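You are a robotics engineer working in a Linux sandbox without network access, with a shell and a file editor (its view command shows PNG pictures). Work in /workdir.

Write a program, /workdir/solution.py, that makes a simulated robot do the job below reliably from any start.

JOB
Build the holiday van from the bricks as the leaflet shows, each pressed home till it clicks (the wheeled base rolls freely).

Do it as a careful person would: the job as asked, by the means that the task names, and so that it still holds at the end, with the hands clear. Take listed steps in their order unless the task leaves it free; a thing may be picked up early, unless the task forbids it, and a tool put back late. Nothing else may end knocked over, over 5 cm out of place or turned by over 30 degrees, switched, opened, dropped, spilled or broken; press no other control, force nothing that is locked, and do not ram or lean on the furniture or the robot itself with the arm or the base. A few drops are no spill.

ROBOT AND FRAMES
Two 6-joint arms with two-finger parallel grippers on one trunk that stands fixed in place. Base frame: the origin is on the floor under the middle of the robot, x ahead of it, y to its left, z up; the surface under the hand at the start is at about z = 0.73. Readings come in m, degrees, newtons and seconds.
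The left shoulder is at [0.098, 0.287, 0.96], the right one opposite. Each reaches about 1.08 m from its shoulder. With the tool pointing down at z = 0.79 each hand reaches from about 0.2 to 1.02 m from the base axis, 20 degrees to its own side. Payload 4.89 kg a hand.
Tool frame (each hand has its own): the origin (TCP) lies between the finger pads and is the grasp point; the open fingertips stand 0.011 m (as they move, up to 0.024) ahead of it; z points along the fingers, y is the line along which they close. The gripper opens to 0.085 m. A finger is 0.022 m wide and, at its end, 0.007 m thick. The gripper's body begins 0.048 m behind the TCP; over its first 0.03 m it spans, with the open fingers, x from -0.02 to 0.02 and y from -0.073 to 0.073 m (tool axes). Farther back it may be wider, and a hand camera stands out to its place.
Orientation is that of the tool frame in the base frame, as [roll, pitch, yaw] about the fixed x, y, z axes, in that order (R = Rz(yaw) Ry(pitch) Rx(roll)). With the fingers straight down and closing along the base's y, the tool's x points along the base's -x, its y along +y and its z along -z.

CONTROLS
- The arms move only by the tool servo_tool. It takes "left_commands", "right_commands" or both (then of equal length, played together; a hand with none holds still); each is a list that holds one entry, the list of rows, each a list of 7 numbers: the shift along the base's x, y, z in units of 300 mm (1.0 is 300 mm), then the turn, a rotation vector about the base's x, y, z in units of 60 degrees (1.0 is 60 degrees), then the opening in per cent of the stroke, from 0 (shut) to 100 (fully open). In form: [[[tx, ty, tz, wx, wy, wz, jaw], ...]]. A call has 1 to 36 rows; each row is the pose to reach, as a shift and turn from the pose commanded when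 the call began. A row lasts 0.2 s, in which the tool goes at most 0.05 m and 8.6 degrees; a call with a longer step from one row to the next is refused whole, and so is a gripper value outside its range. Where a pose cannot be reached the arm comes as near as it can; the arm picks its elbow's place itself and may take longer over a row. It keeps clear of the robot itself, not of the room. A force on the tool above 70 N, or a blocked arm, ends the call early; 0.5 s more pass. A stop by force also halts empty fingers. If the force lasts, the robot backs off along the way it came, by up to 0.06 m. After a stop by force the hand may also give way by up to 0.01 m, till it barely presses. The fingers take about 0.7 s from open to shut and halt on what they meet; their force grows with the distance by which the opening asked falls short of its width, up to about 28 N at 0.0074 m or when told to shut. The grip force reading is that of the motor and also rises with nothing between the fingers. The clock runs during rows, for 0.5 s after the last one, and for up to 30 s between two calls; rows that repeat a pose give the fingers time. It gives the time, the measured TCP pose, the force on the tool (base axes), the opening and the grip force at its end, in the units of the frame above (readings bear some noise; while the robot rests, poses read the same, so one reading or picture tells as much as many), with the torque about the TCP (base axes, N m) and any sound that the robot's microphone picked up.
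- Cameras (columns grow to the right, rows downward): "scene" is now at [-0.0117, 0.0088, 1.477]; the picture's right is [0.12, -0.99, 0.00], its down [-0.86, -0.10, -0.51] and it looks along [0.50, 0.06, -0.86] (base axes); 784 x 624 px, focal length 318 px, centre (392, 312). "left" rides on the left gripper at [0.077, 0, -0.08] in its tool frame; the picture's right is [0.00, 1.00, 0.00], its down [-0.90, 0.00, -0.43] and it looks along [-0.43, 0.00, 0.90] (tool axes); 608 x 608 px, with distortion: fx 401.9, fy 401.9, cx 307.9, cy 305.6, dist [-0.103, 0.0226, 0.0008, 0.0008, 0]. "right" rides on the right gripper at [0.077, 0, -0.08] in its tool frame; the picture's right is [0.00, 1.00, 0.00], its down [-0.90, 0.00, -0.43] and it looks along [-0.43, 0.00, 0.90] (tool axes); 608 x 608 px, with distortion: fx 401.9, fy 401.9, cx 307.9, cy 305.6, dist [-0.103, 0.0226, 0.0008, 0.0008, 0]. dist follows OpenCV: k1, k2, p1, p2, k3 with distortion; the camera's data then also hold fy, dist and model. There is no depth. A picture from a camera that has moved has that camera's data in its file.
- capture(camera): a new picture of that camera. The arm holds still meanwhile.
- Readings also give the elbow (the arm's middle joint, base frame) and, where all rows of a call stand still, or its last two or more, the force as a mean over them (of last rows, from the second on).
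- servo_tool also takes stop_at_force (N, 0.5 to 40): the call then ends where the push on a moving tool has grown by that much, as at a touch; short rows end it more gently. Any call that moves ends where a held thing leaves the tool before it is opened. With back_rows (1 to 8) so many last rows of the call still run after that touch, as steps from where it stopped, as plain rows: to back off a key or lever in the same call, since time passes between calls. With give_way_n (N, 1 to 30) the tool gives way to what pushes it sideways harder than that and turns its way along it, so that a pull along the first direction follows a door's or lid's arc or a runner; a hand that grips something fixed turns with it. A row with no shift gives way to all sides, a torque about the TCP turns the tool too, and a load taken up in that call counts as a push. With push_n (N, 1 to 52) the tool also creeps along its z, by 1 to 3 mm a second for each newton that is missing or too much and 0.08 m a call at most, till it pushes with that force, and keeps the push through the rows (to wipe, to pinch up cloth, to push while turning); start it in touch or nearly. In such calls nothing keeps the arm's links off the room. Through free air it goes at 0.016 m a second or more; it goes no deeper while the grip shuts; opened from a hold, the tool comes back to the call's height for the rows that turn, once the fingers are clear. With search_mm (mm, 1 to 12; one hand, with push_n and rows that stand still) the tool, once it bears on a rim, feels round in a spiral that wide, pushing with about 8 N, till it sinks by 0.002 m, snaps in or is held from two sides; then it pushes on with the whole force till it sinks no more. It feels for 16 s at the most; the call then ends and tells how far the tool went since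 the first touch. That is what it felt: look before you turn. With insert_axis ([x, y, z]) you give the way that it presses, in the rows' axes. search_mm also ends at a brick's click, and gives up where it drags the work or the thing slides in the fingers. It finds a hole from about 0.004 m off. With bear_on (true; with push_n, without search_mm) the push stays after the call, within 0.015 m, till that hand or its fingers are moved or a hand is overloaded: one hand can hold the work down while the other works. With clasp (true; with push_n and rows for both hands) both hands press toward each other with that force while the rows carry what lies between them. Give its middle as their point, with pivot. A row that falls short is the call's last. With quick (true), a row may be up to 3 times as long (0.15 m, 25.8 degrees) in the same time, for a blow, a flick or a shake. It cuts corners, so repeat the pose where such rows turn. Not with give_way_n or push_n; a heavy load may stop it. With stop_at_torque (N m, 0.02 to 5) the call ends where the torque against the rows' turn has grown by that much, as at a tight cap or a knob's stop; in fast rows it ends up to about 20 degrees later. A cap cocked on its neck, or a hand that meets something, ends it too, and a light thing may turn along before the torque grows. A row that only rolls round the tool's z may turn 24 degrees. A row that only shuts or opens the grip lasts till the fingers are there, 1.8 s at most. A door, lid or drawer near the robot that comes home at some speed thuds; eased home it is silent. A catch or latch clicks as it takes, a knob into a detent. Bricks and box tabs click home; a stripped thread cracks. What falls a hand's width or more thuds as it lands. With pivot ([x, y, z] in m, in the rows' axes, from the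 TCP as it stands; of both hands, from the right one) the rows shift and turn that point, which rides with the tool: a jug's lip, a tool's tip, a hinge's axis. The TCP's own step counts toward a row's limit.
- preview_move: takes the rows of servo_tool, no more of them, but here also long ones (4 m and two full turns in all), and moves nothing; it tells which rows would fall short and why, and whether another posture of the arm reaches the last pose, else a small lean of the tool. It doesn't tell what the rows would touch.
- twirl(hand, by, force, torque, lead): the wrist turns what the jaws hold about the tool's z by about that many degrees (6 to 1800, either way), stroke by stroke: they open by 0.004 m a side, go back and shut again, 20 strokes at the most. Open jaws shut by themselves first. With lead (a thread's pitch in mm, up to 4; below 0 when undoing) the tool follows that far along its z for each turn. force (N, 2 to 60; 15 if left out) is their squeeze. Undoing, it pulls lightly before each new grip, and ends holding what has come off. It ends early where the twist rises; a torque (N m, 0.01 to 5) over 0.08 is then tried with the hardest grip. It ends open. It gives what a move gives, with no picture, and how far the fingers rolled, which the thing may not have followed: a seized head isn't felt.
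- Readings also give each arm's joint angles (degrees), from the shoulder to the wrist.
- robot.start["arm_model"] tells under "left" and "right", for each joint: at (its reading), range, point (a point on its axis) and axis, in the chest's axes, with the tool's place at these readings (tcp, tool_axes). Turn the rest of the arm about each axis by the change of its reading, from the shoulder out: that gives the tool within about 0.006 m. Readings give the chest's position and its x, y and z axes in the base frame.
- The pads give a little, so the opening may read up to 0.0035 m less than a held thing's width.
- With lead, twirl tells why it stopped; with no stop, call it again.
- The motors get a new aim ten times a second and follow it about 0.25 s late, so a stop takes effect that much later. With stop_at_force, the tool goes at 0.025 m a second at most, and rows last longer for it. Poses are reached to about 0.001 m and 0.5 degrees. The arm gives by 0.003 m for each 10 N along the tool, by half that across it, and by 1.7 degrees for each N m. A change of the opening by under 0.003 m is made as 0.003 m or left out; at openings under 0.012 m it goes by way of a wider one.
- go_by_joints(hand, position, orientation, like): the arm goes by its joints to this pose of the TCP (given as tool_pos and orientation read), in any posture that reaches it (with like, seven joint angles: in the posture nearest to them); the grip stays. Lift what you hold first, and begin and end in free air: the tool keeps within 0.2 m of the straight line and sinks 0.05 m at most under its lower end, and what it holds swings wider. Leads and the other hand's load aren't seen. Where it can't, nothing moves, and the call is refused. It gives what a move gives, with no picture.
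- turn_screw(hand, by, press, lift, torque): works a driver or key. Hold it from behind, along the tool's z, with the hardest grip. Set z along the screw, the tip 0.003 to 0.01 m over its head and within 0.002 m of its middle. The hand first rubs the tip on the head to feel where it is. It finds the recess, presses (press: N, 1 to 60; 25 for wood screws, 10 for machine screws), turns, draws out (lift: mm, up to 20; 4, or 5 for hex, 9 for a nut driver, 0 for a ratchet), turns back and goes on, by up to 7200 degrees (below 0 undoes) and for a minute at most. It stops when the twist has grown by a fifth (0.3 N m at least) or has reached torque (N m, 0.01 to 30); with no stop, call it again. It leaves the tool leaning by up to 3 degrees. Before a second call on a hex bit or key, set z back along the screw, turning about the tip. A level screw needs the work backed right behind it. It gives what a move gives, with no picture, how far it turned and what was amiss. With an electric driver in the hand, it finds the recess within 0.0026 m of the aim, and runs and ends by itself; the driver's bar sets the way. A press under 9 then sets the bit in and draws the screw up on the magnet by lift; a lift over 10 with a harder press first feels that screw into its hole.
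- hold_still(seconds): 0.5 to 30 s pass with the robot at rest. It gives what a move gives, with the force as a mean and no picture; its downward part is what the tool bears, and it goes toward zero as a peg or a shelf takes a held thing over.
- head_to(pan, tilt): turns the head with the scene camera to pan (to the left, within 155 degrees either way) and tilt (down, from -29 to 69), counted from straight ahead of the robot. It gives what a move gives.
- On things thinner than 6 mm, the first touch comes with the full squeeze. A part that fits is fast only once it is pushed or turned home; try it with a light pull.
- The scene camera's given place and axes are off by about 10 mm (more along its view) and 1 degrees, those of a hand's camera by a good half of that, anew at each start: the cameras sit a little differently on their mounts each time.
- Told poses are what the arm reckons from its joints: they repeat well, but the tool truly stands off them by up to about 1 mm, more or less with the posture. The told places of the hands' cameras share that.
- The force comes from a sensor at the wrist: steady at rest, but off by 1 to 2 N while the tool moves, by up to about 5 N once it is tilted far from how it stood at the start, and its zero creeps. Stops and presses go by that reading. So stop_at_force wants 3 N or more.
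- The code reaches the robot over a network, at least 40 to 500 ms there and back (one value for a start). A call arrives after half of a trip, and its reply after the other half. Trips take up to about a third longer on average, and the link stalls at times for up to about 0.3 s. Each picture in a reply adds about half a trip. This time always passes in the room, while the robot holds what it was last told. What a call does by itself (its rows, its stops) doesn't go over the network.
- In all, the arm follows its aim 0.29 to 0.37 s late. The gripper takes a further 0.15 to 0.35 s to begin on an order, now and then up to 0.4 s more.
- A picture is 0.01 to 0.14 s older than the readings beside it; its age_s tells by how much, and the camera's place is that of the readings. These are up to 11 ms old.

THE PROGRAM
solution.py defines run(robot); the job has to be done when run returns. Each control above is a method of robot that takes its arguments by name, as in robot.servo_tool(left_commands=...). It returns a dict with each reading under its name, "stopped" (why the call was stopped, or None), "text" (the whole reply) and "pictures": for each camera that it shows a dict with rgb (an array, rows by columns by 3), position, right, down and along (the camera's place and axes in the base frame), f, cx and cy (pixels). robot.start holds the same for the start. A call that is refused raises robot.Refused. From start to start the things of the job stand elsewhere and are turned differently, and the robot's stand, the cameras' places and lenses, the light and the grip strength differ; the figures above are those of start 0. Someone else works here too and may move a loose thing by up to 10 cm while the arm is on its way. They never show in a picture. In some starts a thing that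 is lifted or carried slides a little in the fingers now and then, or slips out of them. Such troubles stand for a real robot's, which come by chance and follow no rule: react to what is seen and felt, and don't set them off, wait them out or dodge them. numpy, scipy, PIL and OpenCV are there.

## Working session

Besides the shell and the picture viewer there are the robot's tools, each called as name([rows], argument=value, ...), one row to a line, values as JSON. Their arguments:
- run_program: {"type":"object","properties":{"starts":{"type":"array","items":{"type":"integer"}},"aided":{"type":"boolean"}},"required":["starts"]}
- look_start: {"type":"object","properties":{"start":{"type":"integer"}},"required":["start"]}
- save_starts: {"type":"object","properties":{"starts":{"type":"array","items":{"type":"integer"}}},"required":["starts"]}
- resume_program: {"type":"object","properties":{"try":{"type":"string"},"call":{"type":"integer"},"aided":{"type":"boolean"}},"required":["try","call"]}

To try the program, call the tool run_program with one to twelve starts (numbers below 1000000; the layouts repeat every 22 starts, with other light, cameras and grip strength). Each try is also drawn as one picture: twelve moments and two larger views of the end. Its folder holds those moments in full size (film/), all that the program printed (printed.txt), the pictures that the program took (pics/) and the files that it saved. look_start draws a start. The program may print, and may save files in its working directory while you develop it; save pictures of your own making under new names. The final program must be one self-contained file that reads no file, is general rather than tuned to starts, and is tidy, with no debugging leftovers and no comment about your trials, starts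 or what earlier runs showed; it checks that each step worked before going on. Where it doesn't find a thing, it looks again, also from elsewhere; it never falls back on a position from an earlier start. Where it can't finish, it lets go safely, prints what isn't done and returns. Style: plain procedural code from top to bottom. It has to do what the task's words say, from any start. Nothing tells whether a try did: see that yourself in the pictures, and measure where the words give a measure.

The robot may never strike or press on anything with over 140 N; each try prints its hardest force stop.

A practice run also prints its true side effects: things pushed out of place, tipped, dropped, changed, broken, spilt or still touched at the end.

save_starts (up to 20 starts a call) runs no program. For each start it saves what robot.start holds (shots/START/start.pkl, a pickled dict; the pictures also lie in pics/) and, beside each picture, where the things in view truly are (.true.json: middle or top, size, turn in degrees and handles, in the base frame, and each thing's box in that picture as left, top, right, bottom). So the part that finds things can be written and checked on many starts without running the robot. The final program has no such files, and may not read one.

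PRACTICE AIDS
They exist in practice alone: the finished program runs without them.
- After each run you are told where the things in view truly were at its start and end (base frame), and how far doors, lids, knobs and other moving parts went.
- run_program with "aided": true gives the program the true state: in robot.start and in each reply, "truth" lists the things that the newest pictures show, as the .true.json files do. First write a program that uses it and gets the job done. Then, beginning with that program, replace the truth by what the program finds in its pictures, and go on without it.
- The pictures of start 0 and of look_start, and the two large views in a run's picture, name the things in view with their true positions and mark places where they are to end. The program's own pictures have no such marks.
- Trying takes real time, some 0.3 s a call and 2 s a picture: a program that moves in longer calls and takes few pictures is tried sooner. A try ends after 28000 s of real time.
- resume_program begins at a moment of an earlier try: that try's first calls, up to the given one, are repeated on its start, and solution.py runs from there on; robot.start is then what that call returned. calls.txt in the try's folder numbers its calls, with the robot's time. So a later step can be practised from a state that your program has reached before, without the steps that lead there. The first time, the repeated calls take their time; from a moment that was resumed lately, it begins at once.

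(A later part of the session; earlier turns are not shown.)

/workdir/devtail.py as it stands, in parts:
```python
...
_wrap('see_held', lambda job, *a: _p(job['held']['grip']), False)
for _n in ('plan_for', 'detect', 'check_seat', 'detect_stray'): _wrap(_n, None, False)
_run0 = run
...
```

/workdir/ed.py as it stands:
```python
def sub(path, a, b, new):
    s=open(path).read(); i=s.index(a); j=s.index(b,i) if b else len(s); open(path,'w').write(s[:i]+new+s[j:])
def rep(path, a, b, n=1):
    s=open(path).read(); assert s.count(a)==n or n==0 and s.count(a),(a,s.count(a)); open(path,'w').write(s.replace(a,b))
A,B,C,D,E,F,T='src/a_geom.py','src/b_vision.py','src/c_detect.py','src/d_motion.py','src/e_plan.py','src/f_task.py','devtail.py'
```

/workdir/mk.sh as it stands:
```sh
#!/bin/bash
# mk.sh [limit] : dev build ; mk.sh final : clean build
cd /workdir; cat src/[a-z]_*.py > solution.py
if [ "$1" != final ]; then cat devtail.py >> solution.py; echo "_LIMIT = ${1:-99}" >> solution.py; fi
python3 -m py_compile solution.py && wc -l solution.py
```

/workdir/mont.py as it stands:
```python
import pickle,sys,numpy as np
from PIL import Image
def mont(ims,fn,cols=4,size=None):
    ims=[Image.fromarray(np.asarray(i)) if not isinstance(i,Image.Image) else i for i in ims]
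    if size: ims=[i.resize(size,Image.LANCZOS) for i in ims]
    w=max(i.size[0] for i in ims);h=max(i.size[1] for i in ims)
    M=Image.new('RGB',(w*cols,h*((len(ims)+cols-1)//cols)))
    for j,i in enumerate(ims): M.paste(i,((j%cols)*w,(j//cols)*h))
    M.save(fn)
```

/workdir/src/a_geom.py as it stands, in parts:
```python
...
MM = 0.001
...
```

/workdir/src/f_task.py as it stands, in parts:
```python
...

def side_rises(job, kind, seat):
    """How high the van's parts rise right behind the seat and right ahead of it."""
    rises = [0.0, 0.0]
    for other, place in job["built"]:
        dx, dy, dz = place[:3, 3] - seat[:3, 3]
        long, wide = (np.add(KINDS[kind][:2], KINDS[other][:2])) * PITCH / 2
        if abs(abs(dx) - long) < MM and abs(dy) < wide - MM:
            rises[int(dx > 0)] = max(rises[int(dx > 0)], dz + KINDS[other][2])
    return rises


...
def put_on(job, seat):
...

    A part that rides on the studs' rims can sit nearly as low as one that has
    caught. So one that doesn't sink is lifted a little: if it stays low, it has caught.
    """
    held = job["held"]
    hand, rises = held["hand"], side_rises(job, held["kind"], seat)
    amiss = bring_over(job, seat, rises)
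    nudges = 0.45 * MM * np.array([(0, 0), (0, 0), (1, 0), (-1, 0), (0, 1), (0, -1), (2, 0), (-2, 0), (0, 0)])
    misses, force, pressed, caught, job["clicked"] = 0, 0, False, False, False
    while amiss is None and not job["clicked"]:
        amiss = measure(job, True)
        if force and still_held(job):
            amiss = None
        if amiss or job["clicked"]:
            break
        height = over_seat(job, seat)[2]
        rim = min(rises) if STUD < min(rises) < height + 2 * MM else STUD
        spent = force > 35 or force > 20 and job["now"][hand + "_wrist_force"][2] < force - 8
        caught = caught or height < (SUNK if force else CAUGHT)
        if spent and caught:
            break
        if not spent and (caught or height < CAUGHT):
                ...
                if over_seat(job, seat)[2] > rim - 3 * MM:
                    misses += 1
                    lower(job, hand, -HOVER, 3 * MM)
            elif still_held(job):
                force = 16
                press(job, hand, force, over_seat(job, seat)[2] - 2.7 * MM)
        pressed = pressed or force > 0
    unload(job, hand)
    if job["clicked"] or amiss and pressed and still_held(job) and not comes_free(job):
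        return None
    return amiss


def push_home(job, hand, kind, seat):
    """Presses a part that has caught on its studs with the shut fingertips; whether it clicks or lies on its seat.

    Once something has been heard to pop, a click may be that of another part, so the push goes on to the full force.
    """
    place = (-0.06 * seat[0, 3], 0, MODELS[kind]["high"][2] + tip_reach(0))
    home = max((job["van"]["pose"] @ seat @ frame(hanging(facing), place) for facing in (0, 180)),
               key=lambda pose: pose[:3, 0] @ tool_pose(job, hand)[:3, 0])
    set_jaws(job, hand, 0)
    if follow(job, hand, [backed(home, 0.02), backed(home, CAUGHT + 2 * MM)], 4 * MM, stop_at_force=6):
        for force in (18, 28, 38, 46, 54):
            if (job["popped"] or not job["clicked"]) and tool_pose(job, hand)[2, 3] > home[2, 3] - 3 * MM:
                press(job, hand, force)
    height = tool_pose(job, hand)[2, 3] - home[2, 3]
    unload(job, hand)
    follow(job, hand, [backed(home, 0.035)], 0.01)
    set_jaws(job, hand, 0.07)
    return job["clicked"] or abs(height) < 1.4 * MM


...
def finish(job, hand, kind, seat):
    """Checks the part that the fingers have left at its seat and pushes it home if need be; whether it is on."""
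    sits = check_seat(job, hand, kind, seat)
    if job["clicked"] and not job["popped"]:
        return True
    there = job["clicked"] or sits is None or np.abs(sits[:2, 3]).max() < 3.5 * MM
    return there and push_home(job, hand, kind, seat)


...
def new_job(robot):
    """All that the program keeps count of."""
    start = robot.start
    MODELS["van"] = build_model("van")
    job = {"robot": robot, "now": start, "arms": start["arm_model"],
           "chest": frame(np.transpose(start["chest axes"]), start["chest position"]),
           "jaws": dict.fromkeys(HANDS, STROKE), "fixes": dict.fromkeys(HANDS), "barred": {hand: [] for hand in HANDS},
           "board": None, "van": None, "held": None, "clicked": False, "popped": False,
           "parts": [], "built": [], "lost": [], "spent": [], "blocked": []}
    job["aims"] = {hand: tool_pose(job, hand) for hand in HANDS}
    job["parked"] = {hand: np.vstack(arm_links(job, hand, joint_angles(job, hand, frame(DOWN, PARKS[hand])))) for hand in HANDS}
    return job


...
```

```bash
cd /workdir && grep -l "pop" runs/*/log.txt; grep -h "pop" runs/*/log.txt | cut -c1-260; cat src/e_plan.py
```

```text
runs/017_start44/log.txt
runs/020_start83/log.txt
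runs/022_start128/log.txt
1014 193    . l 20 {'stop_at_force': 5} [476.3 -51.9 826.2 y120.4 t142.6] [-3.16 -1.63 44.47] F [1.2, -0.6, -1.4] w63.6 t429 heard: pop, click STOP stopped in row 10 (left hand): the force on the tool changed by as much as was asked; the commanded pose now lie
1032 194      . l 27  [522.1 -101.4 856.3 y-124.6 t144.4] [ 0.   -0.14 -0.1 ] F [1.1, 0.3, -2.5] w63.6 t436 heard: pop 
1153 210              . l 19 {'stop_at_force': 5} [379.5 312.2 829.3 y150.4 t179.5] [ 0.26 -0.27 52.91] F [-0.2, 0.3, 0.8] w63.6 t475 heard: pop STOP stopped in row 7 (left hand): the force on the tool changed by as much as was asked; the commanded pose now li
1202 214                  . l 9  [545.6 -41.1 847.8 y149.8 t179.6] [-0.44  0.01  0.22] F [0.2, 0.8, -1.3] w63.6 t485 heard: click, pop 
2084 358   . l 7  [741.8 180.1 848.3 y131.2 t179.6] [-0.4  0.5  0. ] F [-0.6, -0.3, 0.6] w63.6 t861 heard: pop 
 919 196   . l 8  [568.2 73.7 819.3 y-90.3 t179.4] [ 0.36 -1.19  7.47] F [-3.7, 0.7, 15.9] w63.5 t436 heard: pop, click 
1108 240   . r 9 {'stop_at_force': 5} [591.2 38.6 852.5 y-90.1 t179.9] [-0.24  0.88 15.34] F [-0.4, 0.0, -0.2] w15.1 t512 heard: pop STOP stopped in row 4 (right hand): the force on the tool changed by as much as was asked; the commanded pose now lies on the r


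# ---------------------------------------------------------------- planning grasps

def obstacles_near(job, place, but=None):
    """Points on all things near the place."""
    things = [part for part in job["parts"] + [job["van"]] if part is not but]
    points = np.vstack([carry(part["pose"], MODELS[part["kind"]]["skin"]) for part in things])
    return points[np.linalg.norm((points - place)[:, :2], axis=1) < 0.22]


def touches(tool, opening, points, margin):
    """Whether the gripper at this pose comes within the margin of one of the points."""
    local, boxes = carry(inverse(tool), points), gripper_boxes(opening)
    return any(((local > low - margin) & (local < high + margin)).all(1).any() for low, high in boxes)


def backed(tool, distance):
    return shifted(tool, -distance * tool[:3, 2])


def way_is_free(tool, width, opening, points, margin):
    """Whether the open gripper gets down to the pose and can shut there."""
    way = [backed(tool, distance) for distance in np.linspace(0, APPROACH, 4)]
    way += [shifted(way[-1], UP * height) for height in (0.02, 0.04, 0.06)]
    return not (touches(tool, width, points, margin) or any(touches(pose, opening, points, margin) for pose in way))


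def floor_room(job, points):
    """How far the points stay above the board or the table (the least along the last axis)."""
    floor = np.where(board_outside(job["board"], points) < 4 * MM, BOARD_Z, TABLE_Z)
    return (points[..., 2] - floor).min(-1)


def grasp_plan(job, part, hand, tool, width, snug):
    """The plan to take the part with the tool at this pose, if that is untried, nothing is in the way and the arm gets there."""
    opening = min(STROKE, width + (5 if snug else 11) * MM)
    if any(np.abs(tool - spent)[:3, :3].max() < 0.1 and np.abs(tool - spent)[:3, 3].max() < 5 * MM for spent in job["spent"]):
        return None
    if not (way_is_free(tool, width, opening, obstacles_near(job, tool[:3, 3], part), (1 if snug else 3) * MM) and
            way_is_free(tool, opening, opening, carry(part["pose"], MODELS[part["kind"]]["skin"]), -1.5 * MM) and
            reaches(job, hand, tool) and reaches(job, hand, backed(tool, APPROACH))):
        return None
    return {"part": part, "hand": hand, "tool": tool, "width": width, "opening": opening}


def hands_for(job, place):
    """The hands, the one at work or else the nearer one first."""
    return sorted(HANDS, key=lambda hand: np.linalg.norm(place - shoulder(job, hand)) +
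                  0.25 * np.linalg.norm(tool_pose(job, hand)[:3, 3] - place))


def building_grip(kind, facing, offset=0.0):
    """The tool's pose on a part that is to be pressed home, the camera behind it (facing 0) or ahead (180)."""
    reach = tip_reach(2 * MODELS[kind]["high"][1])
    return frame(hanging(facing), (offset - 4 * MM * (kind == "slope"), 0, TIP_ROOM[kind] + reach))


def can_build(job, hand, seat, grip):
    tool = job["van"]["pose"] @ seat @ grip
    return reaches(job, hand, tool, 35) and reaches(job, hand, shifted(tool, 0.07 * UP))


def plan_building(job, part, seat):
    """A grasp from which the part can go straight onto the van, or None."""
    kind = part["kind"]
    width, inward = 2 * MODELS[kind]["high"][1], 0 if seat[0, 3] > 0 else 180
    least_room = -1.5 * MM if angle(part["pose"][:3, 2], UP) < 3 else 1.5 * MM
    for snug, offset, facing in itertools.product((False, True), (0, 4 * MM, -4 * MM), (inward, 180 - inward)):
        if offset and kind in ("windscreen", "green"):
            continue
        grip = building_grip(kind, facing, offset)
        for hand in hands_for(job, middle_of(part)):
            here = tool_pose(job, hand)
            poses = sorted((part["pose"] @ same for same in symmetries(kind)), key=lambda pose: -(pose @ grip)[:3, 0] @ here[:3, 0])
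            for pose in poses if can_build(job, hand, seat, grip) else ():
                tool = pose @ grip
                if angle(tool[:3, 2], -UP) < 40 and floor_room(job, carry(tool, gripper_points(width))) > least_room:
                    plan = grasp_plan(job, part, hand, tool, width, snug)
                    if plan:
                        return dict(plan, grip=inverse(grip), down=None)
    return None


def grip_faces(kind):
    """For each line along which a part can be gripped: that line, its width and points of the faces there."""
    model = MODELS[kind]
    for degrees in range(0, 180, 15 if kind == "green" else 90):
        axis, half = turn("z", degrees)[:, 0], model["high"][int(degrees == 90)]
        u, z = np.meshgrid(np.arange(-31, 32, 2) * MM, np.arange(1, 40, 2) * MM)
        points = np.outer(u, np.cross(UP, axis)) + np.outer(z, UP)
        depth = (half - 1.6 * MM) * axis
        yield axis, 2 * half, points[within(points + depth, model["bodies"]) & within(points - depth, model["bodies"])]


def free_spots(job, part, hand, builders):
    """Places on the board with room round them, that this hand and one of the builders reach, the best first."""
    grid = carry(job["board"], [(x, y, 0) for x in np.arange(-0.1, 0.101, 0.025) for y in np.arange(-0.325, 0.33, 0.025)])
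    things = [carry(other["pose"], MODELS[other["kind"]]["skin"]) for other in job["parts"] + [job["van"]] if other is not part]
    room = cKDTree(np.vstack(things + job["blocked"])[:, :2]).query(grid[:, :2])[0]
    worth = np.minimum(room, 0.085) - 0.05 * np.linalg.norm(grid - middle_of(part), axis=1)
    worth += 0.3 * np.minimum(-board_outside(job["board"], grid), 0.11)

    def handy(one, spot):
        return reaches(job, one, frame(hanging(bearing(job, one, spot)), spot + 0.03 * UP), 45)

    spots = []
    for index in np.argsort(-worth):
        spot = grid[index]
        if (room[index] > 0.047 and all(np.linalg.norm(spot - other) > 0.06 for other in spots) and
                handy(hand, spot) and any(handy(one, spot) for one in builders)):
            spots.append(spot)
            if len(spots) == 5:
                break
    return spots


def plan_setting_down(job, part, hand, grip, rest, width, spots):
    """The tool's pose that sets the part, turned by rest, down on one of the spots, or None.

    A part that is left on its side has to point where a slanting hand has room to set it upright next.
    """
    lift = -lowest(part["kind"], frame(rest))
    for spot in spots:
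        points = obstacles_near(job, spot, part)
        centred = rest @ MODELS[part["kind"]]["middle"] * (1, 1, 0)
        tools = [frame(turn("z", yaw), spot) @ frame(rest, lift * UP - centred) @ grip for yaw in range(0, 360, 30)]
        ahead = bearing(job, hand, spot)
        for tool in sorted(tools, key=lambda tool: abs(lean_and_yaw(tool, ahead)[1] - ahead)):
            poses, top = [tool], (tool @ inverse(grip))[:3, 2]
            if abs(top[2]) < 0.3:
                poses.append(frame(least_turn(tool[:3, 2], -unit(top + UP)) @ tool[:3, :3], tool[:3, 3]))
            if all(reaches(job, hand, pose) and reaches(job, hand, backed(pose, APPROACH)) and
                   way_is_free(pose, width, min(STROKE, width + 0.02), points, 8 * MM) for pose in poses):
                return tool
    return None


def best_holds(job, pose, rest, kind, axes, width, face):
    """A few places for the fingertips on the faces, with the tool's axes given, as poses in the part's frame."""
    x, z = face @ axes[:, 0], face @ axes[:, 2]
    a, b = (ticks.reshape(-1, 1) for ticks in np.meshgrid(x.mean() + np.arange(-18, 19, 3) * MM,
                                                          z.mean() + np.arange(-14, 20, 1.0) * MM))
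    area = 4 * ((np.abs(x - a) < 11 * MM) & (z < b) & (z > b - 30 * MM)).sum(1)
    places = a * axes[:, 0] + (b - tip_reach(width)) * axes[:, 2]
    points = places[:, None] + gripper_points(width) @ axes.T
    room = np.minimum(floor_room(job, carry(pose, points)), (points @ rest[2]).min(1) - lowest(kind, frame(rest)))
    worth = np.minimum(area, 200) - 4 * np.hypot(a - x.mean(), b - 8 * MM - z.mean())[:, 0] / MM + 15 * np.minimum(room / MM, 2.5)
    holds = []
    for index in np.argsort(-worth):
        if area[index] >= 44 and room[index] > 0.5 * MM and all(np.linalg.norm(places[index] - hold[:3, 3]) > 5 * MM for hold in holds):
            holds.append(frame(axes, places[index]))
            if len(holds) == 3:
                break
    return holds


def plan_tidying(job, part, builders):
    """A grasp and a free spot for setting the part down upright or else on its side, or None.

    The part may be let go leaning over, but by less than would tip it.
    """
    kind, pose = part["kind"], part["pose"]
    high, options = MODELS[kind]["high"], []
    for axis, width, face in grip_faces(kind):
        steady = np.degrees(np.arctan2(np.abs(np.cross(UP, axis)[:2] * high[:2]).max(), 0.55 * high[2])) - 8
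        for closing, pitch in itertools.product((axis, -axis), range(-170, 181, 10)):
            along = turn(closing, pitch) @ -UP
            lean = angle(pose[:3, :3] @ along, -UP)
            overs = {max(abs(pitch) - slant, 0) for slant in (65, 50, 35) if abs(pitch) - slant < steady}
            overs |= {90} if 60 < abs(pitch) <= 150 else set()
            for over in overs if lean < 62 else ():
                cost = 3 * over + 0.02 * (lean ** 2 + 0.7 * (abs(pitch) - over) ** 2)
                axes = np.c_[np.cross(closing, along), closing, along]
                options += [(cost + 40 * snug, snug, axes, turn(closing, -np.sign(pitch) * over), width, face) for snug in (False, True)]
    spots, hopeless = {}, set()
    for _, snug, axes, rest, width, face in sorted(options, key=lambda option: option[0]):
        for hand, grip in itertools.product(hands_for(job, middle_of(part)), best_holds(job, pose, rest, kind, axes, width, face)):
            slant = (hand, round((rest @ axes)[2, 0], 2), rest[2, 2] < 0.1)
            plan = slant not in hopeless and grasp_plan(job, part, hand, pose @ grip, width, snug)
            if plan:
                if hand not in spots:
                    spots[hand] = free_spots(job, part, hand, builders)
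                down = plan_setting_down(job, part, hand, grip, rest, width, spots[hand])
                if down is not None:
                    return dict(plan, grip=inverse(grip), down=down)
                hopeless.add(slant)
    return None


def builders_for(job, kind, seat):
    return [hand for hand in HANDS if any(can_build(job, hand, seat, building_grip(kind, facing)) for facing in (0, 180))]


def plan_for(job, part, wanted, seat):
    """How to take the part to the van if it is of the wanted kind, or else to a better spot, or else a neighbour out of its way."""
    if part["kind"] == wanted:
        plan = plan_building(job, part, seat) or plan_tidying(job, part, builders_for(job, wanted, seat))
    else:
        plan = plan_tidying(job, part, HANDS)
    for other in sorted(job["parts"], key=lambda other: np.linalg.norm(middle_of(other) - middle_of(part))):
        if plan is None and other is not part and np.linalg.norm(middle_of(other) - middle_of(part)) < 0.1:
            plan = plan_tidying(job, other, HANDS)
    return plan
```

```bash
cd /workdir && cat src/a_geom.py; cat t40.py; cat lg.sh; cat st.py
```

```text
"""Builds the holiday van of the leaflet from loose bricks, with two arms.

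The bricks are found by fitting their edge models to the pictures of the hand
cameras. Each is set upright if need be, taken, lined up with the van in one
picture that shows both, and pressed home till it clicks.
"""
import itertools

import cv2
import numpy as np
from scipy.linalg import block_diag
from scipy.optimize import least_squares
from scipy.spatial import cKDTree
from scipy.spatial.distance import cdist
from scipy.spatial.transform import Rotation

MM = 0.001
UP = np.array([0.0, 0.0, 1.0])
FREE, LEVEL, FIXED = np.eye(3), [UP], []  # the axes about which a fit may turn a model
HANDS = ("left", "right")
PARKS = {"left": np.array([0.40, 0.42, 1.12]), "right": np.array([0.40, -0.32, 1.12])}
STROKE = 85.3 * MM
APPROACH = 0.055
SQUEEZE = 9 * MM  # asked of the fingers beyond a part's width, for their full force
GIVE = 0.45 * MM  # by which the arm yields to each newton of a press

TABLE_Z = 0.730
BOARD_Z = 0.742
BOARD_HALF = np.array([0.17, 0.40])

PITCH = 16 * MM
LAYER = 19.2 * MM
PLATE = 6.4 * MM
STUD = 4.25 * MM
DECK = 31.9 * MM
WALL = 2.4 * MM
PLAY = 0.2 * MM
CAUGHT = 3.5 * MM  # a part less high over its seat than this has the studs inside it
SUNK = 2.2 * MM  # the same for a part under load, which looks lower than it is
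HOVER = 1.5 * MM

# Studs along x and y, body height and colour. A part's origin is the middle of
# its underside; on the van its x points ahead and the fingers close along its y.
KINDS = {
    "brick": (2, 4, LAYER, "blue"),
    "slope": (2, 4, LAYER, "blue"),
    "windscreen": (1, 4, 2 * LAYER, "white"),
    "window": (3, 1, 2 * LAYER, "white"),
    "plate": (3, 4, PLATE, "white"),
    "red": (2, 2, LAYER, "red"),
    "yellow": (2, 2, LAYER, "yellow"),
    "green": (2, 2, LAYER, "green"),
    "van": (8, 4, DECK, "any"),
}

# How far the fingertips stay above a part's underside when it is pressed on.
TIP_ROOM = {"brick": 3 * MM, "slope": 2 * MM, "windscreen": 14 * MM, "window": 16 * MM, "plate": 1.2 * MM,
            "red": 6.5 * MM, "yellow": 6.5 * MM, "green": 6.5 * MM}

# The leaflet: its step, the part, its middle in studs from the middle of the
# base (ahead, left) and its height over the deck.
LEAFLET = [
    (2, "brick", -1, 0, 0),
    (2, "brick", -3, 0, 0),
    (3, "brick", 1, 0, 0),
    (3, "slope", 3, 0, 0),
    (4, "windscreen", 1.5, 0, LAYER),
    (4, "brick", -3, 0, LAYER),
    (5, "window", -0.5, 1.5, LAYER),
    (5, "window", -0.5, -1.5, LAYER),
    (6, "brick", -3, 0, 2 * LAYER),
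    (7, "plate", -2.5, 0, 3 * LAYER),
    (7, "plate", 0.5, 0, 3 * LAYER),
    (8, "yellow", -1, 0, 3 * LAYER + PLATE),
    (8, "red", -3, 0, 3 * LAYER + PLATE),
    (8, "green", 1, 0, 3 * LAYER + PLATE),
]


# ---------------------------------------------------------------- poses

def frame(rotation=None, place=(0, 0, 0)):
    pose = np.eye(4)
    if rotation is not None:
        pose[:3, :3] = rotation
    pose[:3, 3] = place
    return pose


def turn(axis, degrees):
    axis = np.eye(3)["xyz".index(axis)] if isinstance(axis, str) else unit(axis)
    return cv2.Rodrigues(axis * np.radians(degrees))[0]


def unit(vector):
    vector = np.asarray(vector, float)
    return vector / np.maximum(np.linalg.norm(vector, axis=-1, keepdims=True), 1e-12)


def carry(pose, points):
    return np.asarray(points) @ pose[:3, :3].T + pose[:3, 3]


def inverse(pose):
    return frame(pose[:3, :3].T, -pose[:3, :3].T @ pose[:3, 3])


def shifted(pose, by):
    return frame(pose[:3, :3], pose[:3, 3] + by)


def rotvec(rotation):
    return Rotation.from_matrix(rotation).as_rotvec()


def nudged(pose, step, centre):
    """The pose after a shift step[:3] and a turn step[3:] about the centre."""
    spin = cv2.Rodrigues(np.asarray(step[3:], float))[0]
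    return frame(spin @ pose[:3, :3], centre + spin @ (pose[:3, 3] - centre) + step[:3])


def step_between(a, b):
    """The shift and turn that take the pose a to b."""
    return np.r_[b[:3, 3] - a[:3, 3], rotvec(b[:3, :3] @ a[:3, :3].T)]


def angle(a, b):
    return np.degrees(np.arccos(np.clip(unit(a) @ unit(b), -1, 1)))


def heading(pose):
    return np.degrees(np.arctan2(pose[1, 0], pose[0, 0]))


def upright(pose):
    return frame(turn("z", heading(pose)), pose[:3, 3])


def least_turn(a, b):
    """The smallest rotation that takes the direction a to b."""
    return turn(np.cross(a, b), angle(a, b))


DOWN = np.diag([-1.0, 1.0, -1.0])


# ---------------------------------------------------------------- part models

# An edge sample: place, direction, the two faces' normals, type, weighted length.
CONVEX, CONCAVE, SMOOTH = 0, 1, 2


def line_edge(a, b, normal1, normal2, sort=CONVEX, trust=1.0):
    a, b = np.array(a, float), np.array(b, float)
    length = np.linalg.norm(b - a)
    count = max(2, round(length / (1.5 * MM)))
    places = a + np.outer((np.arange(count) + 0.5) / count, b - a)
    rest = np.r_[unit(b - a), normal1, normal2, sort, trust * length / count]
    return np.c_[places, np.tile(rest, (count, 1))]


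def ring_edge(centre, radius, facing, outward, sort=CONVEX, trust=1.0):
    count = max(12, round(2 * np.pi * radius / (1.8 * MM)))
    arc = np.arange(count) * 2 * np.pi / count
    out = np.c_[np.cos(arc), np.sin(arc), 0 * arc]
    rest = np.tile([sort, trust * 2 * np.pi * radius / count], (count, 1))
    return np.c_[centre + radius * out, np.cross(UP, out), np.tile(facing * UP, (count, 1)), outward * out, rest]


def moved_edges(edges, pose):
    turned = edges[:, :12].reshape(-1, 4, 3) @ pose[:3, :3].T
    turned[:, 0] += pose[:3, 3]
    return np.c_[turned.reshape(-1, 12), edges[:, 12:]]


def prism(outline, half, hollow=False):
    """Edges and bounding planes of an anticlockwise (x, z) outline drawn out along y."""
    corners = np.insert(np.array(outline, float), 1, 0, axis=1)
    side = np.array([0.0, 1.0, 0.0])
    normals = unit(np.cross(side, np.roll(corners, -1, 0) - corners))
    faces = -normals if hollow else normals
    edges = []
    for i, corner in enumerate(corners):
        edges.append(line_edge(corner - half * side, corner + half * side, faces[i - 1], faces[i],
                               CONCAVE if hollow else CONVEX, 0.3 if hollow else 1.0))
        for end in (-side, side):
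            edges.append(line_edge(corner + half * end, corners[(i + 1) % len(corners)] + half * end,
                                   faces[i], end, CONVEX, 0.7 if hollow else 1.0))
    planes = np.r_[np.c_[normals, (normals * corners).sum(1)], [[0, 1, 0, half], [0, -1, 0, half]]]
    return np.vstack(edges), np.resize(planes, (10, 4))


def rectangle(x0, x1, z0, z1):
    return [(x0, z0), (x1, z0), (x1, z1), (x0, z1)]


def block(low, high):
    """The bounding planes of a box."""
    return np.resize(np.c_[np.r_[np.eye(3), -np.eye(3)], np.r_[high, -np.array(low)]], (10, 4))


def post(x, y, z0, z1, radius):
    """The bounding planes of an eight-sided post inside an upright cylinder."""
    arc = np.arange(8) * np.pi / 4
    sides = np.c_[np.cos(arc), np.sin(arc), 0 * arc, 0.92 * radius + x * np.cos(arc) + y * np.sin(arc)]
    return np.r_[sides, [[0, 0, 1, z1], [0, 0, -1, -z0]]]


def moved_solids(solids, pose):
    normals = solids[..., :3] @ pose[:3, :3].T
    return np.concatenate([normals, (solids[..., 3] + normals @ pose[:3, 3])[..., None]], -1)


def cylinder_edges(radius, z0, z1, trust=1.0):
    edges = [ring_edge(z0 * UP, radius, -1, 1, trust=trust), ring_edge(z1 * UP, radius, 1, 1, trust=trust)]
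    for degrees in range(0, 360, 10):
        out, before, after = (turn("z", degrees + d)[:, 0] for d in (0, -5, 5))
        edges.append(line_edge(radius * out + z0 * UP, radius * out + z1 * UP, before, after, SMOOTH, trust))
    return np.vstack(edges)


def build_model(kind):
    nx, ny, height, _ = KINDS[kind]
    hx, hy = nx * PITCH / 2 - PLAY, ny * PITCH / 2 - PLAY
    if kind == "green":
        edges, solids = [cylinder_edges(hx, 0, height)], [post(0, 0, 0, height, hx)]
    elif kind in ("window", "windscreen"):
        wide, thin = max(hx, hy), min(hx, hy)
        x, z0, z1 = wide - 4.8 * MM, 6.4 * MM, height - 6.1 * MM
        bars = [block((a, -thin, c), (b, thin, d)) for a, b, c, d in
                ((-wide, wide, 0, z0), (-wide, wide, z1, height), (-wide, -x, 0, height), (x, wide, 0, height))]
        rims = np.r_[prism(rectangle(-wide, wide, 0, height), thin)[0], prism(rectangle(-x, x, z0, z1), thin, True)[0]]
        facing = frame(turn("z", 90 if hy > hx else 0))
        edges, solids = [moved_edges(rims, facing)], list(moved_solids(np.array(bars), facing))
    else:
        outline = rectangle(-hx, hx, height - 9.8 * MM if kind == "van" else 0, height)
        if kind == "slope":
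            outline = [(-hx, 0), (hx, 0), (hx, 6.8 * MM), (-PLAY, height), (-hx, height)]
        body = prism(outline, hy)
        edges, solids = [body[0]], [body[1]]
    if kind == "van":
        for x, y in itertools.product((-49 * MM, 49 * MM), (-40 * MM, 40 * MM)):
            hub = frame(turn("x", 90), (x, y, 14 * MM))
            edges.append(moved_edges(cylinder_edges(14 * MM, -5.7 * MM, 5.7 * MM, 0.3), hub))
            solids.append(moved_solids(post(0, 0, -5.5 * MM, 5.5 * MM, 14 * MM), hub))
    else:
        rim = np.array([(-1, -1, 0), (1, -1, 0), (1, 1, 0), (-1, 1, 0)]) * (hx - WALL, hy - WALL, 0)
        edges += ([ring_edge(0 * UP, hx - WALL, -1, 0, trust=0.6)] if kind == "green" else
                  [line_edge(a, b, -UP, -UP, trust=0.6) for a, b in zip(rim, np.roll(rim, 1, 0))])
        for i, j in itertools.product(range(1, nx), range(1, ny)):
            tube = np.array([i - nx / 2, j - ny / 2, 0]) * PITCH
            edges += [ring_edge(tube, radius, -1, 0, trust=0.6) for radius in (6.5 * MM, 4.7 * MM)]
    bodies = len(solids)
    for i, j in itertools.product(range(1 if kind == "slope" else nx), range(ny)):
        foot = np.array([(i - (nx - 1) / 2) * PITCH, (j - (ny - 1) / 2) * PITCH, height])
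        edges += [ring_edge(foot + 0.97 * STUD * UP, 2.95 * MM, 1, -1, trust=0.7),
                  ring_edge(foot + 0.97 * STUD * UP, 4.5 * MM, 1, 1, trust=0.35),
                  ring_edge(foot, 4.7 * MM, 1, 1, CONCAVE, 0.35)]
        solids.append(post(foot[0], foot[1], height, height + 0.9 * STUD, 4.7 * MM))
    low, high = np.array([-hx, -hy, 0]), np.array([hx, hy, height + STUD])
    if kind == "van":
        low[1], high[1] = -45 * MM, 45 * MM
    return packed(np.vstack(edges), np.array(solids[:bodies]), np.array(solids[bodies:]), box_skin(low, high))


def box_skin(low, high):
    """Points all over the faces of a box."""
    ticks = [np.linspace(a, b, 2 + int((b - a) / (5 * MM))) for a, b in zip(low, high)]
    points = np.array(list(itertools.product(*ticks)))
    return points[((points == low) | (points == high)).any(1)]


def packed(edges, bodies, studs, skin):
    low, high = skin.min(0), skin.max(0)
    return {"edges": edges, "bodies": bodies, "studs": studs, "solids": np.concatenate([bodies, studs]), "skin": skin,
            "high": high, "middle": (low + high) / 2, "corners": np.array(list(itertools.product(*zip(low, high))))}


def within(points, solids, margin=0.0):
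    """Which of the points lie in one of the convex solids."""
    return (solids[..., :3] @ points.T < solids[..., 3, None] + margin).all(1).any(0)


def joined(van, kind, seat):
    """The model of the van with one more part on it."""
    part = MODELS[kind]
    cover = moved_solids(block(part["corners"][0], part["high"] - STUD * UP)[None], seat)
    tops = np.array([[(s[0, 3] - s[4, 3]) / 2, (s[2, 3] - s[6, 3]) / 2, s[8, 3]] for s in van["studs"]])
    return packed(np.r_[van["edges"][~within(van["edges"][:, :3] + MM * UP, cover, -0.5 * MM)],
                        moved_edges(part["edges"][part["edges"][:, 8] + part["edges"][:, 11] > -1.5], seat)],
                  np.r_[van["bodies"], moved_solids(part["bodies"], seat)],
                  np.r_[van["studs"][~within(tops, cover)], moved_solids(part["studs"], seat)],
                  np.r_[van["skin"], carry(seat, part["skin"])])


MODELS = {kind: build_model(kind) for kind in KINDS}


def hidden(points, eye, solids):
    """Which of the points have one of the convex solids between them and the eye."""
    start = (solids[..., 3, None] - 0.1 * MM - solids[..., :3] @ points.T).astype(np.float32)
    rate = (solids[..., :3] @ (eye - points).T).astype(np.float32)
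    rate[np.abs(rate) < 1e-9] = 1e-9
    cross = start / rate
    enter = np.where(rate < 0, cross, 0).max(1)
    leave = np.where(rate > 0, cross, 1).min(1)
    return (np.maximum(enter, 0) < np.minimum(leave, 1)).any(0)


def facing_edges(edges, eye):
    ray = eye - edges[:, :3]
    front1, front2 = (edges[:, 6:9] * ray).sum(1) > 0, (edges[:, 9:12] * ray).sum(1) > 0
    return np.choose(edges[:, 12].astype(int), [front1 | front2, front1 & front2, front1 ^ front2])


def tip_reach(opening):
    """How far the fingertips stand ahead of the TCP at this opening."""
    return np.interp(opening, np.array([0, 16, 32, 47, 64, 75, 85.3]) * MM,
                     np.array([24, 24.4, 23.5, 21.4, 18, 14.7, 10.9]) * MM)


def gripper_boxes(opening):
    """The gripper as boxes (low, high) in the tool frame, the two pads first."""
    half, tip = opening / 2 / MM, tip_reach(opening) / MM
    boxes = []
    for wide, y0, y1, z0, z1 in ((11, half, half + 7.5, tip - 38, tip),
                                 (7.5, half + 7.5, half + 13.5, tip - 38, tip - 6),
                                 (19.5, half, half + 16, tip - 56, tip - 37),
                                 (15, half, half + 33, tip - 62, tip - 43),
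                                 (19.5, 0.6 * half, 74, -92, tip - 56)):
        boxes += [((-wide, y0, z0), (wide, y1, z1)), ((-wide, -y1, z0), (wide, -y0, z1))]
    boxes += [((-20, -42, -100), (20, 42, -48)), ((-56, -38, -240), (38, 38, -82)), ((65, -15, -117), (101, 15, -82))]
    return np.array(boxes, float) * MM


def gripper_points(opening):
    """Points throughout the gripper, in the tool frame."""
    shares = np.array(list(itertools.product(np.linspace(0, 1, 4), (0, 1), (0, 0.3, 1))))
    low, high = gripper_boxes(opening).transpose(1, 0, 2)[:, :, None]
    return (low + shares * (high - low)).reshape(-1, 3)
from vis import *
import json,sys,time,re
st=pickle.load(open('shots/0/start.pkl','rb'))
for run in sys.argv[1:]:
    try: job,MODELS['van']=pickle.load(open('runs/%s/state00.pkl'%run,'rb'))
    except Exception as e: print(run,e); continue
    v,j2=load(run,10); job['now']=j2['now']; MODELS['van']=build_model('van')
    for k,x in new_job(type('R',(),{'start':st})()).items(): job.setdefault(k,x)
    o=[]; t0=time.time(); ys=[]
    for i in range(14):
        k,seat=seat_of(i); note=''
        for tries in range(5):
            part=next_part(job,k,[])
            if part is None: note+='?'; break
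            plan=plan_for(job,part,k,seat)
            if plan is None: note+='NONE(%s %s)'%(k,P(inverse(job['board'])@part['pose'])); job['parts']=[p for p in job['parts'] if p is not part]; break
            m=middle_of(plan['part'])
            if viewpoint(job,plan['hand'],m,0.085,lean_and_yaw(plan['tool'],bearing(job,plan['hand'],m))[1]) is None: note+='NOVIEW(%.2f %.2f)'%tuple(m[:2])
            if plan['down'] is None:
                job['parts']=[p for p in job['parts'] if p is not part]; note+=plan['hand'][0]; break
            note+='t' if plan['part'] is part else 'n'; plan['part']['pose']=plan['down']@plan['grip']
        MODELS['van']=joined(MODELS['van'],k,seat); o.append(note)
    print(run,int(run.split('start')[1])%22,' '.join(o),'%.0fs'%(time.time()-t0),flush=True)
#!/bin/bash
# lg.sh run : short log (no plain moves / looks)
grep -v "look \|see_held True\|track_van True\|= detect\|> inspect\|> fetch\|< fetch True\|> grasp\|< grasp True" runs/$1/log.txt | awk '!/^ *[0-9]+ +[0-9]+ +\. / || /STOP|heard|short by/' | cut -c6-${2:-170} | sed 's/  */ /g'
import sys,re,glob
# compact history of every put_on
for run in sys.argv[1:]:
  for d in sorted(glob.glob('runs/%s*'%run)):
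    print(d); cur=None; F=0; n=0
    for l in open(d+'/log.txt'):
        if 'BUILD ' in l and '####' in l: name=' '.join(l.split()[-2:])
        if '> put_on' in l: cur=[]; n=0
        if cur is None: continue
        m=re.search(r'\. ([lr]) .*F \[([-\d.]+), ([-\d.]+), ([-\d.]+)\]',l)
        if m:
            F=float(m.group(4)); hand=m.group(1); n+=1
            if 'heard' in l: cur.append('%s@%.0f'%(l.split('heard')[1].strip(': \n')[:12],F))
            if 'STOP' in l: cur.append('STOP')
        m=re.search(r'= measure (.*?) ?\[([-\d.]+) ([-\d.]+) ([-\d.]+)',l)
        if m:
            if float(m.group(4))<50 or m.group(1)!='None': cur.append('%s(%s %s|%s%s)'%('' if m.group(1)=='None' else m.group(1)[:8],m.group(2),m.group(3),m.group(4),' F%.0f'%F if F>4 else '')+('x%d'%n if n>2 else '')); 
            n=0
        if '> push_home' in l: cur.append('PUSH')
        m=re.search(r'check_seat (.*)',l)
        if m: cur.append('seat'+m.group(1).strip())
        if ('####' in l or '> fetch' in l or 'END' in l or '> put_back' in l) and cur is not None:
            print('  ',last,hand,' '.join(cur)[:int(__import__('os').environ.get('W',330))]); cur=None
        last=name
```

```bash
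cd /workdir && cat > /tmp/e1.py <<'EOF'
from ed import *
rep(F, '''    misses, force, pressed, caught, job["clicked"] = 0, 0, False, False, False
    while amiss is None and not job["clicked"]:''', '''    misses, force, pressed, caught, job["clicks"] = 0, 0, False, False, min(job["clicks"], 0)
    while amiss is None and not clicked(job):''')
rep(F, '''        if amiss or job["clicked"]:''', '''        if amiss or clicked(job):''')
rep(F, '''    if job["clicked"] or amiss and pressed''', '''    if clicked(job) or amiss and pressed''')
rep(F, '''            if (job["popped"] or not job["clicked"]) and tool_pose''', '''            if not surely_home(job) and tool_pose''')
rep(F, '''    return job["clicked"] or abs(height) < 1.4 * MM''', '''    return surely_home(job) or abs(height) < 1.4 * MM''')
rep(F, '''    if job["clicked"] and not job["popped"]:
        return True
    there = job["clicked"] or sits is None''', '''    if surely_home(job):
        return True
    there = clicked(job) or sits is None''')
rep(F, '''"clicked": False, "popped": False''', '''"clicks": 0, "popped": False''')
rep(F, '''    """Presses a part that has caught on its studs with the shut fingertips; whether it clicks or lies on its seat.

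    Once something has been heard to pop, a click may be that of another part, so the push goes on to the full force.
    """
''', '''    """Presses a part that has caught on its studs with the shut fingertips; whether it clicks or lies on its seat."""
''')
rep(F, '''def side_rises(job, kind, seat):''', '''def clicked(job):
    return job["clicks"] > 0


def surely_home(job):
    """Whether the part at hand has clicked; once something has been heard to pop, a click may be that of another part."""
    return clicked(job) and not job["popped"]


def side_rises(job, kind, seat):''')
rep(T, "for _n in ('plan_for', 'detect',", "for _n in ('gets_to', 'plan_for', 'detect',")
EOF
python3 /tmp/e1.py && ./mk.sh && grep -n "clicked\|wrist_place\|\"failed\"" src/*.py devtail.py; grep -n "wrist_place" t3[1-9].py t4*.py vis.py; cat vis.py; sed -n 2070,2100p runs/020_start83/log.txt | cut -c1-200
```

```text
1994 solution.py
src/f_task.py:316:def clicked(job):
src/f_task.py:321:    """Whether the part at hand has clicked; once something has been heard to pop, a click may be that of another part."""
src/f_task.py:322:    return clicked(job) and not job["popped"]
src/f_task.py:416:    while amiss is None and not clicked(job):
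src/f_task.py:420:        if amiss or clicked(job):
src/f_task.py:448:    if clicked(job) or amiss and pressed and still_held(job) and not comes_free(job):
src/f_task.py:537:    there = clicked(job) or sits is None or np.abs(sits[:2, 3]).max() < 3.5 * MM
t42.py:14:            print(hand[0],P(poses[i]),a,'w1',pl[4]*1000,'wr',wrist_place(poses[i])*1000)
import glob,pickle
for f in sorted(glob.glob('/workdir/src/[a-z]_*.py')): exec(compile(open(f).read(),f,'exec'))
np.set_printoptions(precision=2,suppress=True,linewidth=170)
from mont import mont
def tool_of(r,h): return frame(Rotation.from_euler('xyz',r[h+'_orientation'],degrees=True).as_matrix(),r[h+'_tool_pos'])
def view_of(x,fix=None):
    h=x['hand']
    if h=='scene': return make_view(x['pic'])
    return make_view(x['pic'],tool_of(x['r'],h),x['r'][h+'_opening'],fix)
def things_of(x):
    t=x['truth']; t=t['things'] if isinstance(t,dict) else t
    return [a for a in t if 'size' in a]
NAMES={'blue two-by-four brick':('brick',-90),'blue two-by-four sloped brick':('slope',0),'white one-by-four window frame':('windscreen',-90),'white one-by-three window frame':('window',0),'white three-by-four building plate':('plate',-90),'red two-by-two brick':('red',0),'yellow two-by-two brick':('yellow',0),'green round brick':('green',0),'dark grey wheeled base':('van',0)}
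def true_pose(t):
    k,d=NAMES[t['name']]
    return k,frame(turn('z',t['yaw']+d),[t['centre'][0],t['centre'][1],t['foot_top_z'][0]])
def draw(view,items,zoom=4,pad=15,gamma=0.8,blockers=()):
    P=[project(view,carry(p,visible_edges(view,m,p,blockers)[0][:,:3])) for m,p in items]
    A=np.vstack(P); lo=np.maximum(A.min(0)-pad,0).astype(int); hi=(A.max(0)+pad).astype(int)
    im=(255*(view['rgb'][lo[1]:hi[1],lo[0]:hi[0]]/255)**gamma).astype(np.uint8)
    im=cv2.resize(im,None,fx=zoom,fy=zoom,interpolation=cv2.INTER_CUBIC)
    for i,p in enumerate(P):
        for q in (p-lo+0.5)*zoom-0.5: cv2.circle(im,tuple(np.round(q*8).astype(int)),8 if zoom>2 else 4,[(0,255,0),(255,0,255),(255,255,0)][i%3],-1,cv2.LINE_AA,3)
    return im
def load(run,n):
    """view, job from a dev run"""
    v=pickle.load(open('/workdir/runs/%s/view%03d.pkl'%(run,n),'rb'))
    t=v['told']; pic=dict(rgb=v['rgb'],position=t[:3,3],right=t[:3,0],down=t[:3,1],along=t[:3,2],f=v['focal'][0],fy=v['focal'][1],cx=v['centre'][0],cy=v['centre'][1],dist=v['dist'])
    view=make_view(pic,v['tool'],v['opening'],inverse(t)@v['camera']); view['hiding']=v['hiding']
    job=v['job']; job['now']=v['now']
    MODELS['van']=build_model('van')
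    for k,s in job['built']: MODELS['van']=joined(MODELS['van'],k,s)
    return view,job
def seat_of(i):
    _,k,a,l,h=LEAFLET[i]; return k,frame(None,(a*PITCH,l*PITCH,DECK+h))
def P(pose): return '[%.1f %.1f %.1f y%.1f t%.1f]' % (*(pose[:3, 3] * 1000), heading(pose), angle(pose[:3, 2], UP))
def agree(view,model,pose,blockers=()):
    e,_=visible_edges(view,model,pose,blockers)
    pts,slope,off,st,w=match_edges(view,e,pose,1.5)
    return project(view,pts),st*np.exp(-0.5*(off/0.6)**2),w
def draw2(view,items,zoom=2,box=None,gamma=0.8):
    """items: (model,pose,blockers); green = found, red = missing"""
    R=[agree(view,*it) for it in items]; A=np.vstack([r[0] for r in R])
    lo=np.maximum(A.min(0)-10,0).astype(int); hi=(A.max(0)+10).astype(int)
    if box is not None: lo,hi=np.array(box[:2]),np.array(box[2:])
    im=(255*(view['rgb'][lo[1]:hi[1],lo[0]:hi[0]]/255)**gamma).astype(np.uint8)
    im=cv2.resize(im,None,fx=zoom,fy=zoom,interpolation=cv2.INTER_CUBIC); raw=im.copy()
    for p,a,w in R:
        for q,s in zip((p-lo+0.5)*zoom-0.5,a): cv2.circle(im,tuple(np.round(q*8).astype(int)),9,(0,255,0) if s>0.5 else (255,0,0),-1,cv2.LINE_AA,3)
    return np.hstack([raw,im])
def save(name,ims,cols=1):
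    from PIL import Image
    h=max(i.shape[0] for i in ims); w=max(i.shape[1] for i in ims); rows=-(-len(ims)//cols)
    o=np.zeros((rows*h,cols*w,3),np.uint8)
    for k,i in enumerate(ims): o[k//cols*h:k//cols*h+i.shape[0],k%cols*w:k%cols*w+i.shape[1]]=i
    Image.fromarray(o).save(name)
```

```bash
cd /workdir && sed -n 895,945p runs/022_start128/log.txt | cut -c1-220; echo ...; sed -n 1095,1135p runs/022_start128/log.txt | cut -c1-220
```

```text
...
```

```bash
cd /workdir && grep -n -B14 -A14 "pop" runs/022_start128/log.txt | cut -c1-200 | sed 's/  */ /g'; echo; grep -n -B8 -A8 "pop" runs/020_start83/log.txt | cut -c1-200 | sed 's/  */ /g'
```

```text
376- 897 188 look left view48
377- 897 188 = see_held True [-0.6 0.3 21.1 y-0.0 t179.3]
378- 897 188 = track_van True van[567.3 27.4 742.9 y-90.4 t0.0] s0.60/1.00 r0
379- 897 188 = measure None [-0.3 0.3 59.1 y0.0 t0.5]
380- 899 189 . l 2 [568.3 75.4 874.2 y-90.3 t179.3] [0.32 0.37 0. ] F [-0.3, 0.7, -0.2] w63.5 t424 
381- 904 190 . l 15 {'stop_at_force': 5} [568.3 74.8 821.2 y-90.3 t179.3] [ 0.32 -0.23 0.33] F [-0.5, 0.9, 0.3] w63.5 t428 
382- 905 191 look left view49
383- 905 191 = see_held True [-0.5 -0.0 22.1 y-0.0 t179.5]
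384- 906 191 = track_van True van[567.5 27.1 742.9 y-90.4 t0.0] s0.52/0.81 r0
385- 906 191 = measure None [0.0 0.5 5.2 y0.1 t0.3]
386- 908 192 . l 2 [568.3 74.8 821.2 y-90.3 t179.3] [ 0.5 0.04 -0.59] F [-0.5, 0.5, 0.2] w63.5 t430 
387- 910 193 . l 2 [567.3 74.7 822.4 y-90.4 t179.8] [-0.5 -0.06 0.61] F [-0.2, 0.3, 0.1] w63.5 t431 
388- 911 194 . l 2 [567.3 74.8 822.3 y-90.4 t179.8] [-0.5 0.04 0.51] F [-0.2, 0.3, 0.1] w63.5 t433 
389- 913 195 . l 2 [567.9 75.1 821.3 y-90.3 t179.4] [ 0.1 0.34 -0.49] F [-0.3, 0.3, 0.0] w63.5 t434 
390: 919 196 . l 8 [568.2 73.7 819.3 y-90.3 t179.4] [ 0.36 -1.19 7.47] F [-3.7, 0.7, 15.9] w63.5 t436 heard: pop, click 
391- 925 197 . l 4 [568.2 73.3 819.5 y-90.4 t179.4] [ 0. -0.4 0.2] F [0.2, 0.7, 0.7] w63.5 t438 
392- 929 198 . l 1 [568.2 73.3 819.5 y-90.4 t179.4] [ 0. -0.4 0.2] F [-0.2, 0.8, 0.1] w75.6 t440 
393- 931 199 . l 4 [568.1 74.1 874.8 y-90.3 t179.4] [0.09 0.22 0.3 ] F [-0.5, 0.2, -0.3] w75.6 t441 
394- 931 200 look left view50
395- 932 200 = track_van True van[567.4 25.8 742.6 y-90.5 t0.0] s0.56/0.81 r0
396- 932 200 = check_seat [0.9 0.2 3.9 y0.1 t0.2] 
397- 932 200 > push_home (left, brick, [-48.0 0.0 51.1 y0.0 t0.0])
398- 934 201 . l 1 [568.1 74.0 874.7 y-90.4 t179.4] [0.05 0.03 0.08] F [-0.4, 0.3, -0.1] w0.0 t444 
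399- 936 202 . l 9 {'stop_at_force': 6} [568.0 70.6 846.8 y-90.4 t179.8] [ 0.27 -0.3 0.1 ] F [-0.5, 0.9, 0.3] w0.0 t447 
400- 942 203 . l 7 [568.1 70.3 845.0 y-90.4 t179.6] [ 0.26 -0.48 6.23] F [-3.1, 0.4, 14.4] w0.0 t449 
401- 949 204 . l 6 [568.2 69.8 844.9 y-90.3 t179.5] [ 0.36 -0.98 12.25] F [-6.0, 0.4, 26.9] w0.0 t451 
402- 955 205 . l 5 [568.0 69.2 844.8 y-90.3 t179.3] [ 0.16 -1.58 17.14] F [-6.4, 0.6, 37.7] w0.0 t453 
403- 961 206 . l 4 [568.0 68.8 844.8 y-90.3 t179.2] [ 0.16 -1.98 20.88] F [-8.5, 0.3, 46.6] w0.0 t454 
404- 966 207 . l 4 [568.1 68.8 844.8 y-90.3 t179.1] [ 0.26 -1.98 24.21] F [-10.2, 0.6, 53.2] w0.0 t456 
--
450-1060 230 . r 2 [591.5 36.4 853.6 y-90.1 t179.8] [ 0.05 -0.23 0.67] F [-0.2, -0.4, 0.5] w15.1 t500 
451-1065 231 . r 9 {'stop_at_force': 5} [591.5 36.7 853.5 y-90.1 t179.8] [ 0.03 0.16 15.92] F [-0.9, -0.1, 0.9] w15.1 t501 STOP stopped in row 3 (right hand): the force on the tool changed by as mu
452-1069 232 . r 2 [591.5 36.6 855.1 y-90.1 t179.8] [ 0. -0.1 0.1] F [-0.5, -0.4, -0.2] w15.1 t502 
453-1070 233 look right view55
454-1070 233 = see_held True [0.2 0.4 39.7 y-0.0 t179.6]
455-1071 233 = track_van True van[566.9 29.9 741.1 y-90.4 t0.0] s0.43/0.69 r0
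456-1071 233 = track_van True van[566.9 29.9 741.1 y-90.4 t0.0] s0.43/0.69 r0
457-1071 233 = measure None [1.4 -0.0 23.2 y0.3 t0.3]
458-1080 234 . r 2 [591.8 37.6 853.7 y-90.6 t179.5] [ 0.4 -0.19 1.07] F [-0.6, -0.6, 2.1] w15.1 t505 
459-1085 235 . r 2 [591.8 37.5 853.7 y-90.6 t179.4] [ 0.4 -0.29 1.07] F [-0.7, -0.3, 2.0] w15.1 t506 
460-1090 236 . r 2 [591.8 37.7 853.6 y-90.6 t179.6] [ 0.4 -0.09 0.97] F [-1.0, -0.4, 4.0] w15.1 t507 
461-1094 237 . r 2 [591.6 38.0 853.5 y-90.6 t179.9] [0.2 0.21 0.87] F [1.4, -0.3, 3.7] w15.1 t508 
462-1098 238 . r 2 [591.4 37.2 853.6 y-90.2 t179.6] [ 0. -0.59 0.97] F [1.4, 0.1, 4.0] w15.1 t510 
463-1102 239 . r 2 [591.5 37.6 853.5 y-90.1 t179.6] [ 0.1 -0.19 0.87] F [-1.0, -0.2, 6.3] w15.1 t511 
464:1108 240 . r 9 {'stop_at_force': 5} [591.2 38.6 852.5 y-90.1 t179.9] [-0.24 0.88 15.34] F [-0.4, 0.0, -0.2] w15.1 t512 heard: pop STOP stopped in row 4 (right hand): the force on the tool chang
465-1112 241 . r 2 [591.0 37.6 853.6 y-90.6 t179.4] [-0.2 -1. -0.4] F [-0.4, 0.1, -0.5] w15.1 t514 
466-1114 242 look right view56
467-1114 242 = see_held True [-1.5 0.1 39.9 y-0.0 t177.1]
468-1115 242 = track_van True van[567.5 31.6 742.5 y-90.5 t0.0] s0.43/0.68 r0
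469-1115 242 = track_van True van[567.5 31.6 742.5 y-90.5 t0.0] s0.43/0.68 r0
470-1115 242 = measure None [0.8 -0.7 20.1 y-0.1 t2.3]
471-1123 243 . r 2 [591.6 40.3 854.7 y-90.6 t176.8] [-0.03 -0.14 0.49] F [-0.4, -0.5, -0.5] w15.1 t516 
472-1127 244 . r 2 [591.7 40.2 854.9 y-90.6 t176.8] [ 0.07 -0.24 0.69] F [-0.5, -0.5, -0.3] w15.1 t517 
473-1130 245 . r 2 [591.5 39.9 853.8 y-90.6 t177.3] [-0.13 -0.54 -0.41] F [-0.7, -0.5, -0.2] w15.1 t518 
474-1135 246 . r 2 [591.4 39.9 853.7 y-90.6 t177.2] [-0.23 -0.54 -0.51] F [-0.6, -0.6, -0.4] w15.1 t520 
475-1139 247 . r 2 [591.4 40.8 854.7 y-90.1 t177.3] [-0.23 0.36 0.49] F [-0.2, -0.5, -0.5] w15.1 t521 
476-1144 248 . r 2 [591.4 41.0 854.8 y-90.6 t176.8] [-0.23 0.56 0.59] F [-0.8, -0.4, -0.1] w15.1 t522 
477-1148 249 . r 2 [591.4 39.8 855.0 y-90.6 t177.3] [-0.23 -0.64 0.79] F [-0.5, 0.1, -0.4] w15.1 t524 
478-1152 250 . r 2 [592.2 41.1 853.7 y-90.6 t177.3] [ 0.57 0.66 -0.51] F [-0.5, -0.5, -0.3] w15.1 t525 

698-2050 355 = see_held True [-1.0 0.3 18.7 y-180.0 t177.0]
699-2051 355 = track_van True van[737.6 185.5 742.3 y-48.8 t0.0] s0.59/0.58 r0
700-2051 355 = measure None [0.5 0.0 1.2 y-0.0 t3.5]
701-2064 356 . l 5 [742.2 179.6 848.3 y131.2 t179.5] [ 1.22 -1.43 15.27] F [-2.2, -2.4, 29.7] w63.6 t857 
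702-2067 357 look left view89
703-2067 357 = see_held True [-1.0 0.2 16.4 y-180.0 t179.8]
704-2068 357 = track_van True van[737.6 185.1 742.3 y-48.8 t0.0] s0.60/0.58 r0
705-2068 357 = measure None [0.3 0.0 0.2 y-0.0 t0.7]
706:2084 358 . l 7 [741.8 180.1 848.3 y131.2 t179.6] [-0.4 0.5 0. ] F [-0.6, -0.3, 0.6] w63.6 t861 heard: pop 
707-2089 359 . l 1 [741.8 180.0 848.3 y131.2 t179.5] [-0.4 0.4 0. ] F [-0.1, 0.0, -0.1] w75.6 t863 
708-2091 360 . l 4 [741.2 180.7 903.8 y131.2 t179.5] [-0.27 0.37 0.5 ] F [-0.2, -0.1, -0.8] w76.0 t865 
709-2092 361 look left view90
710-2093 361 = track_van True van[737.0 185.3 742.2 y-48.8 t0.0] s0.61/0.56 r0
711-2093 361 = check_seat [0.1 -0.0 0.3 y-0.1 t0.0] 
712-2093 361 > push_home (left, plate, [8.0 0.0 89.5 y0.0 t0.0])
713-2096 362 . l 1 [741.1 180.5 903.6 y131.2 t179.5] [-0.26 0.02 0.1 ] F [-0.2, -0.1, -0.5] w0.0 t868 
714-2100 363 . l 10 {'stop_at_force': 6} [741.4 179.5 871.7 y131.2 t179.7] [-0.58 -0.15 -0.2 ] F [-0.5, 0.2, 0.0] w0.0 t871 
```

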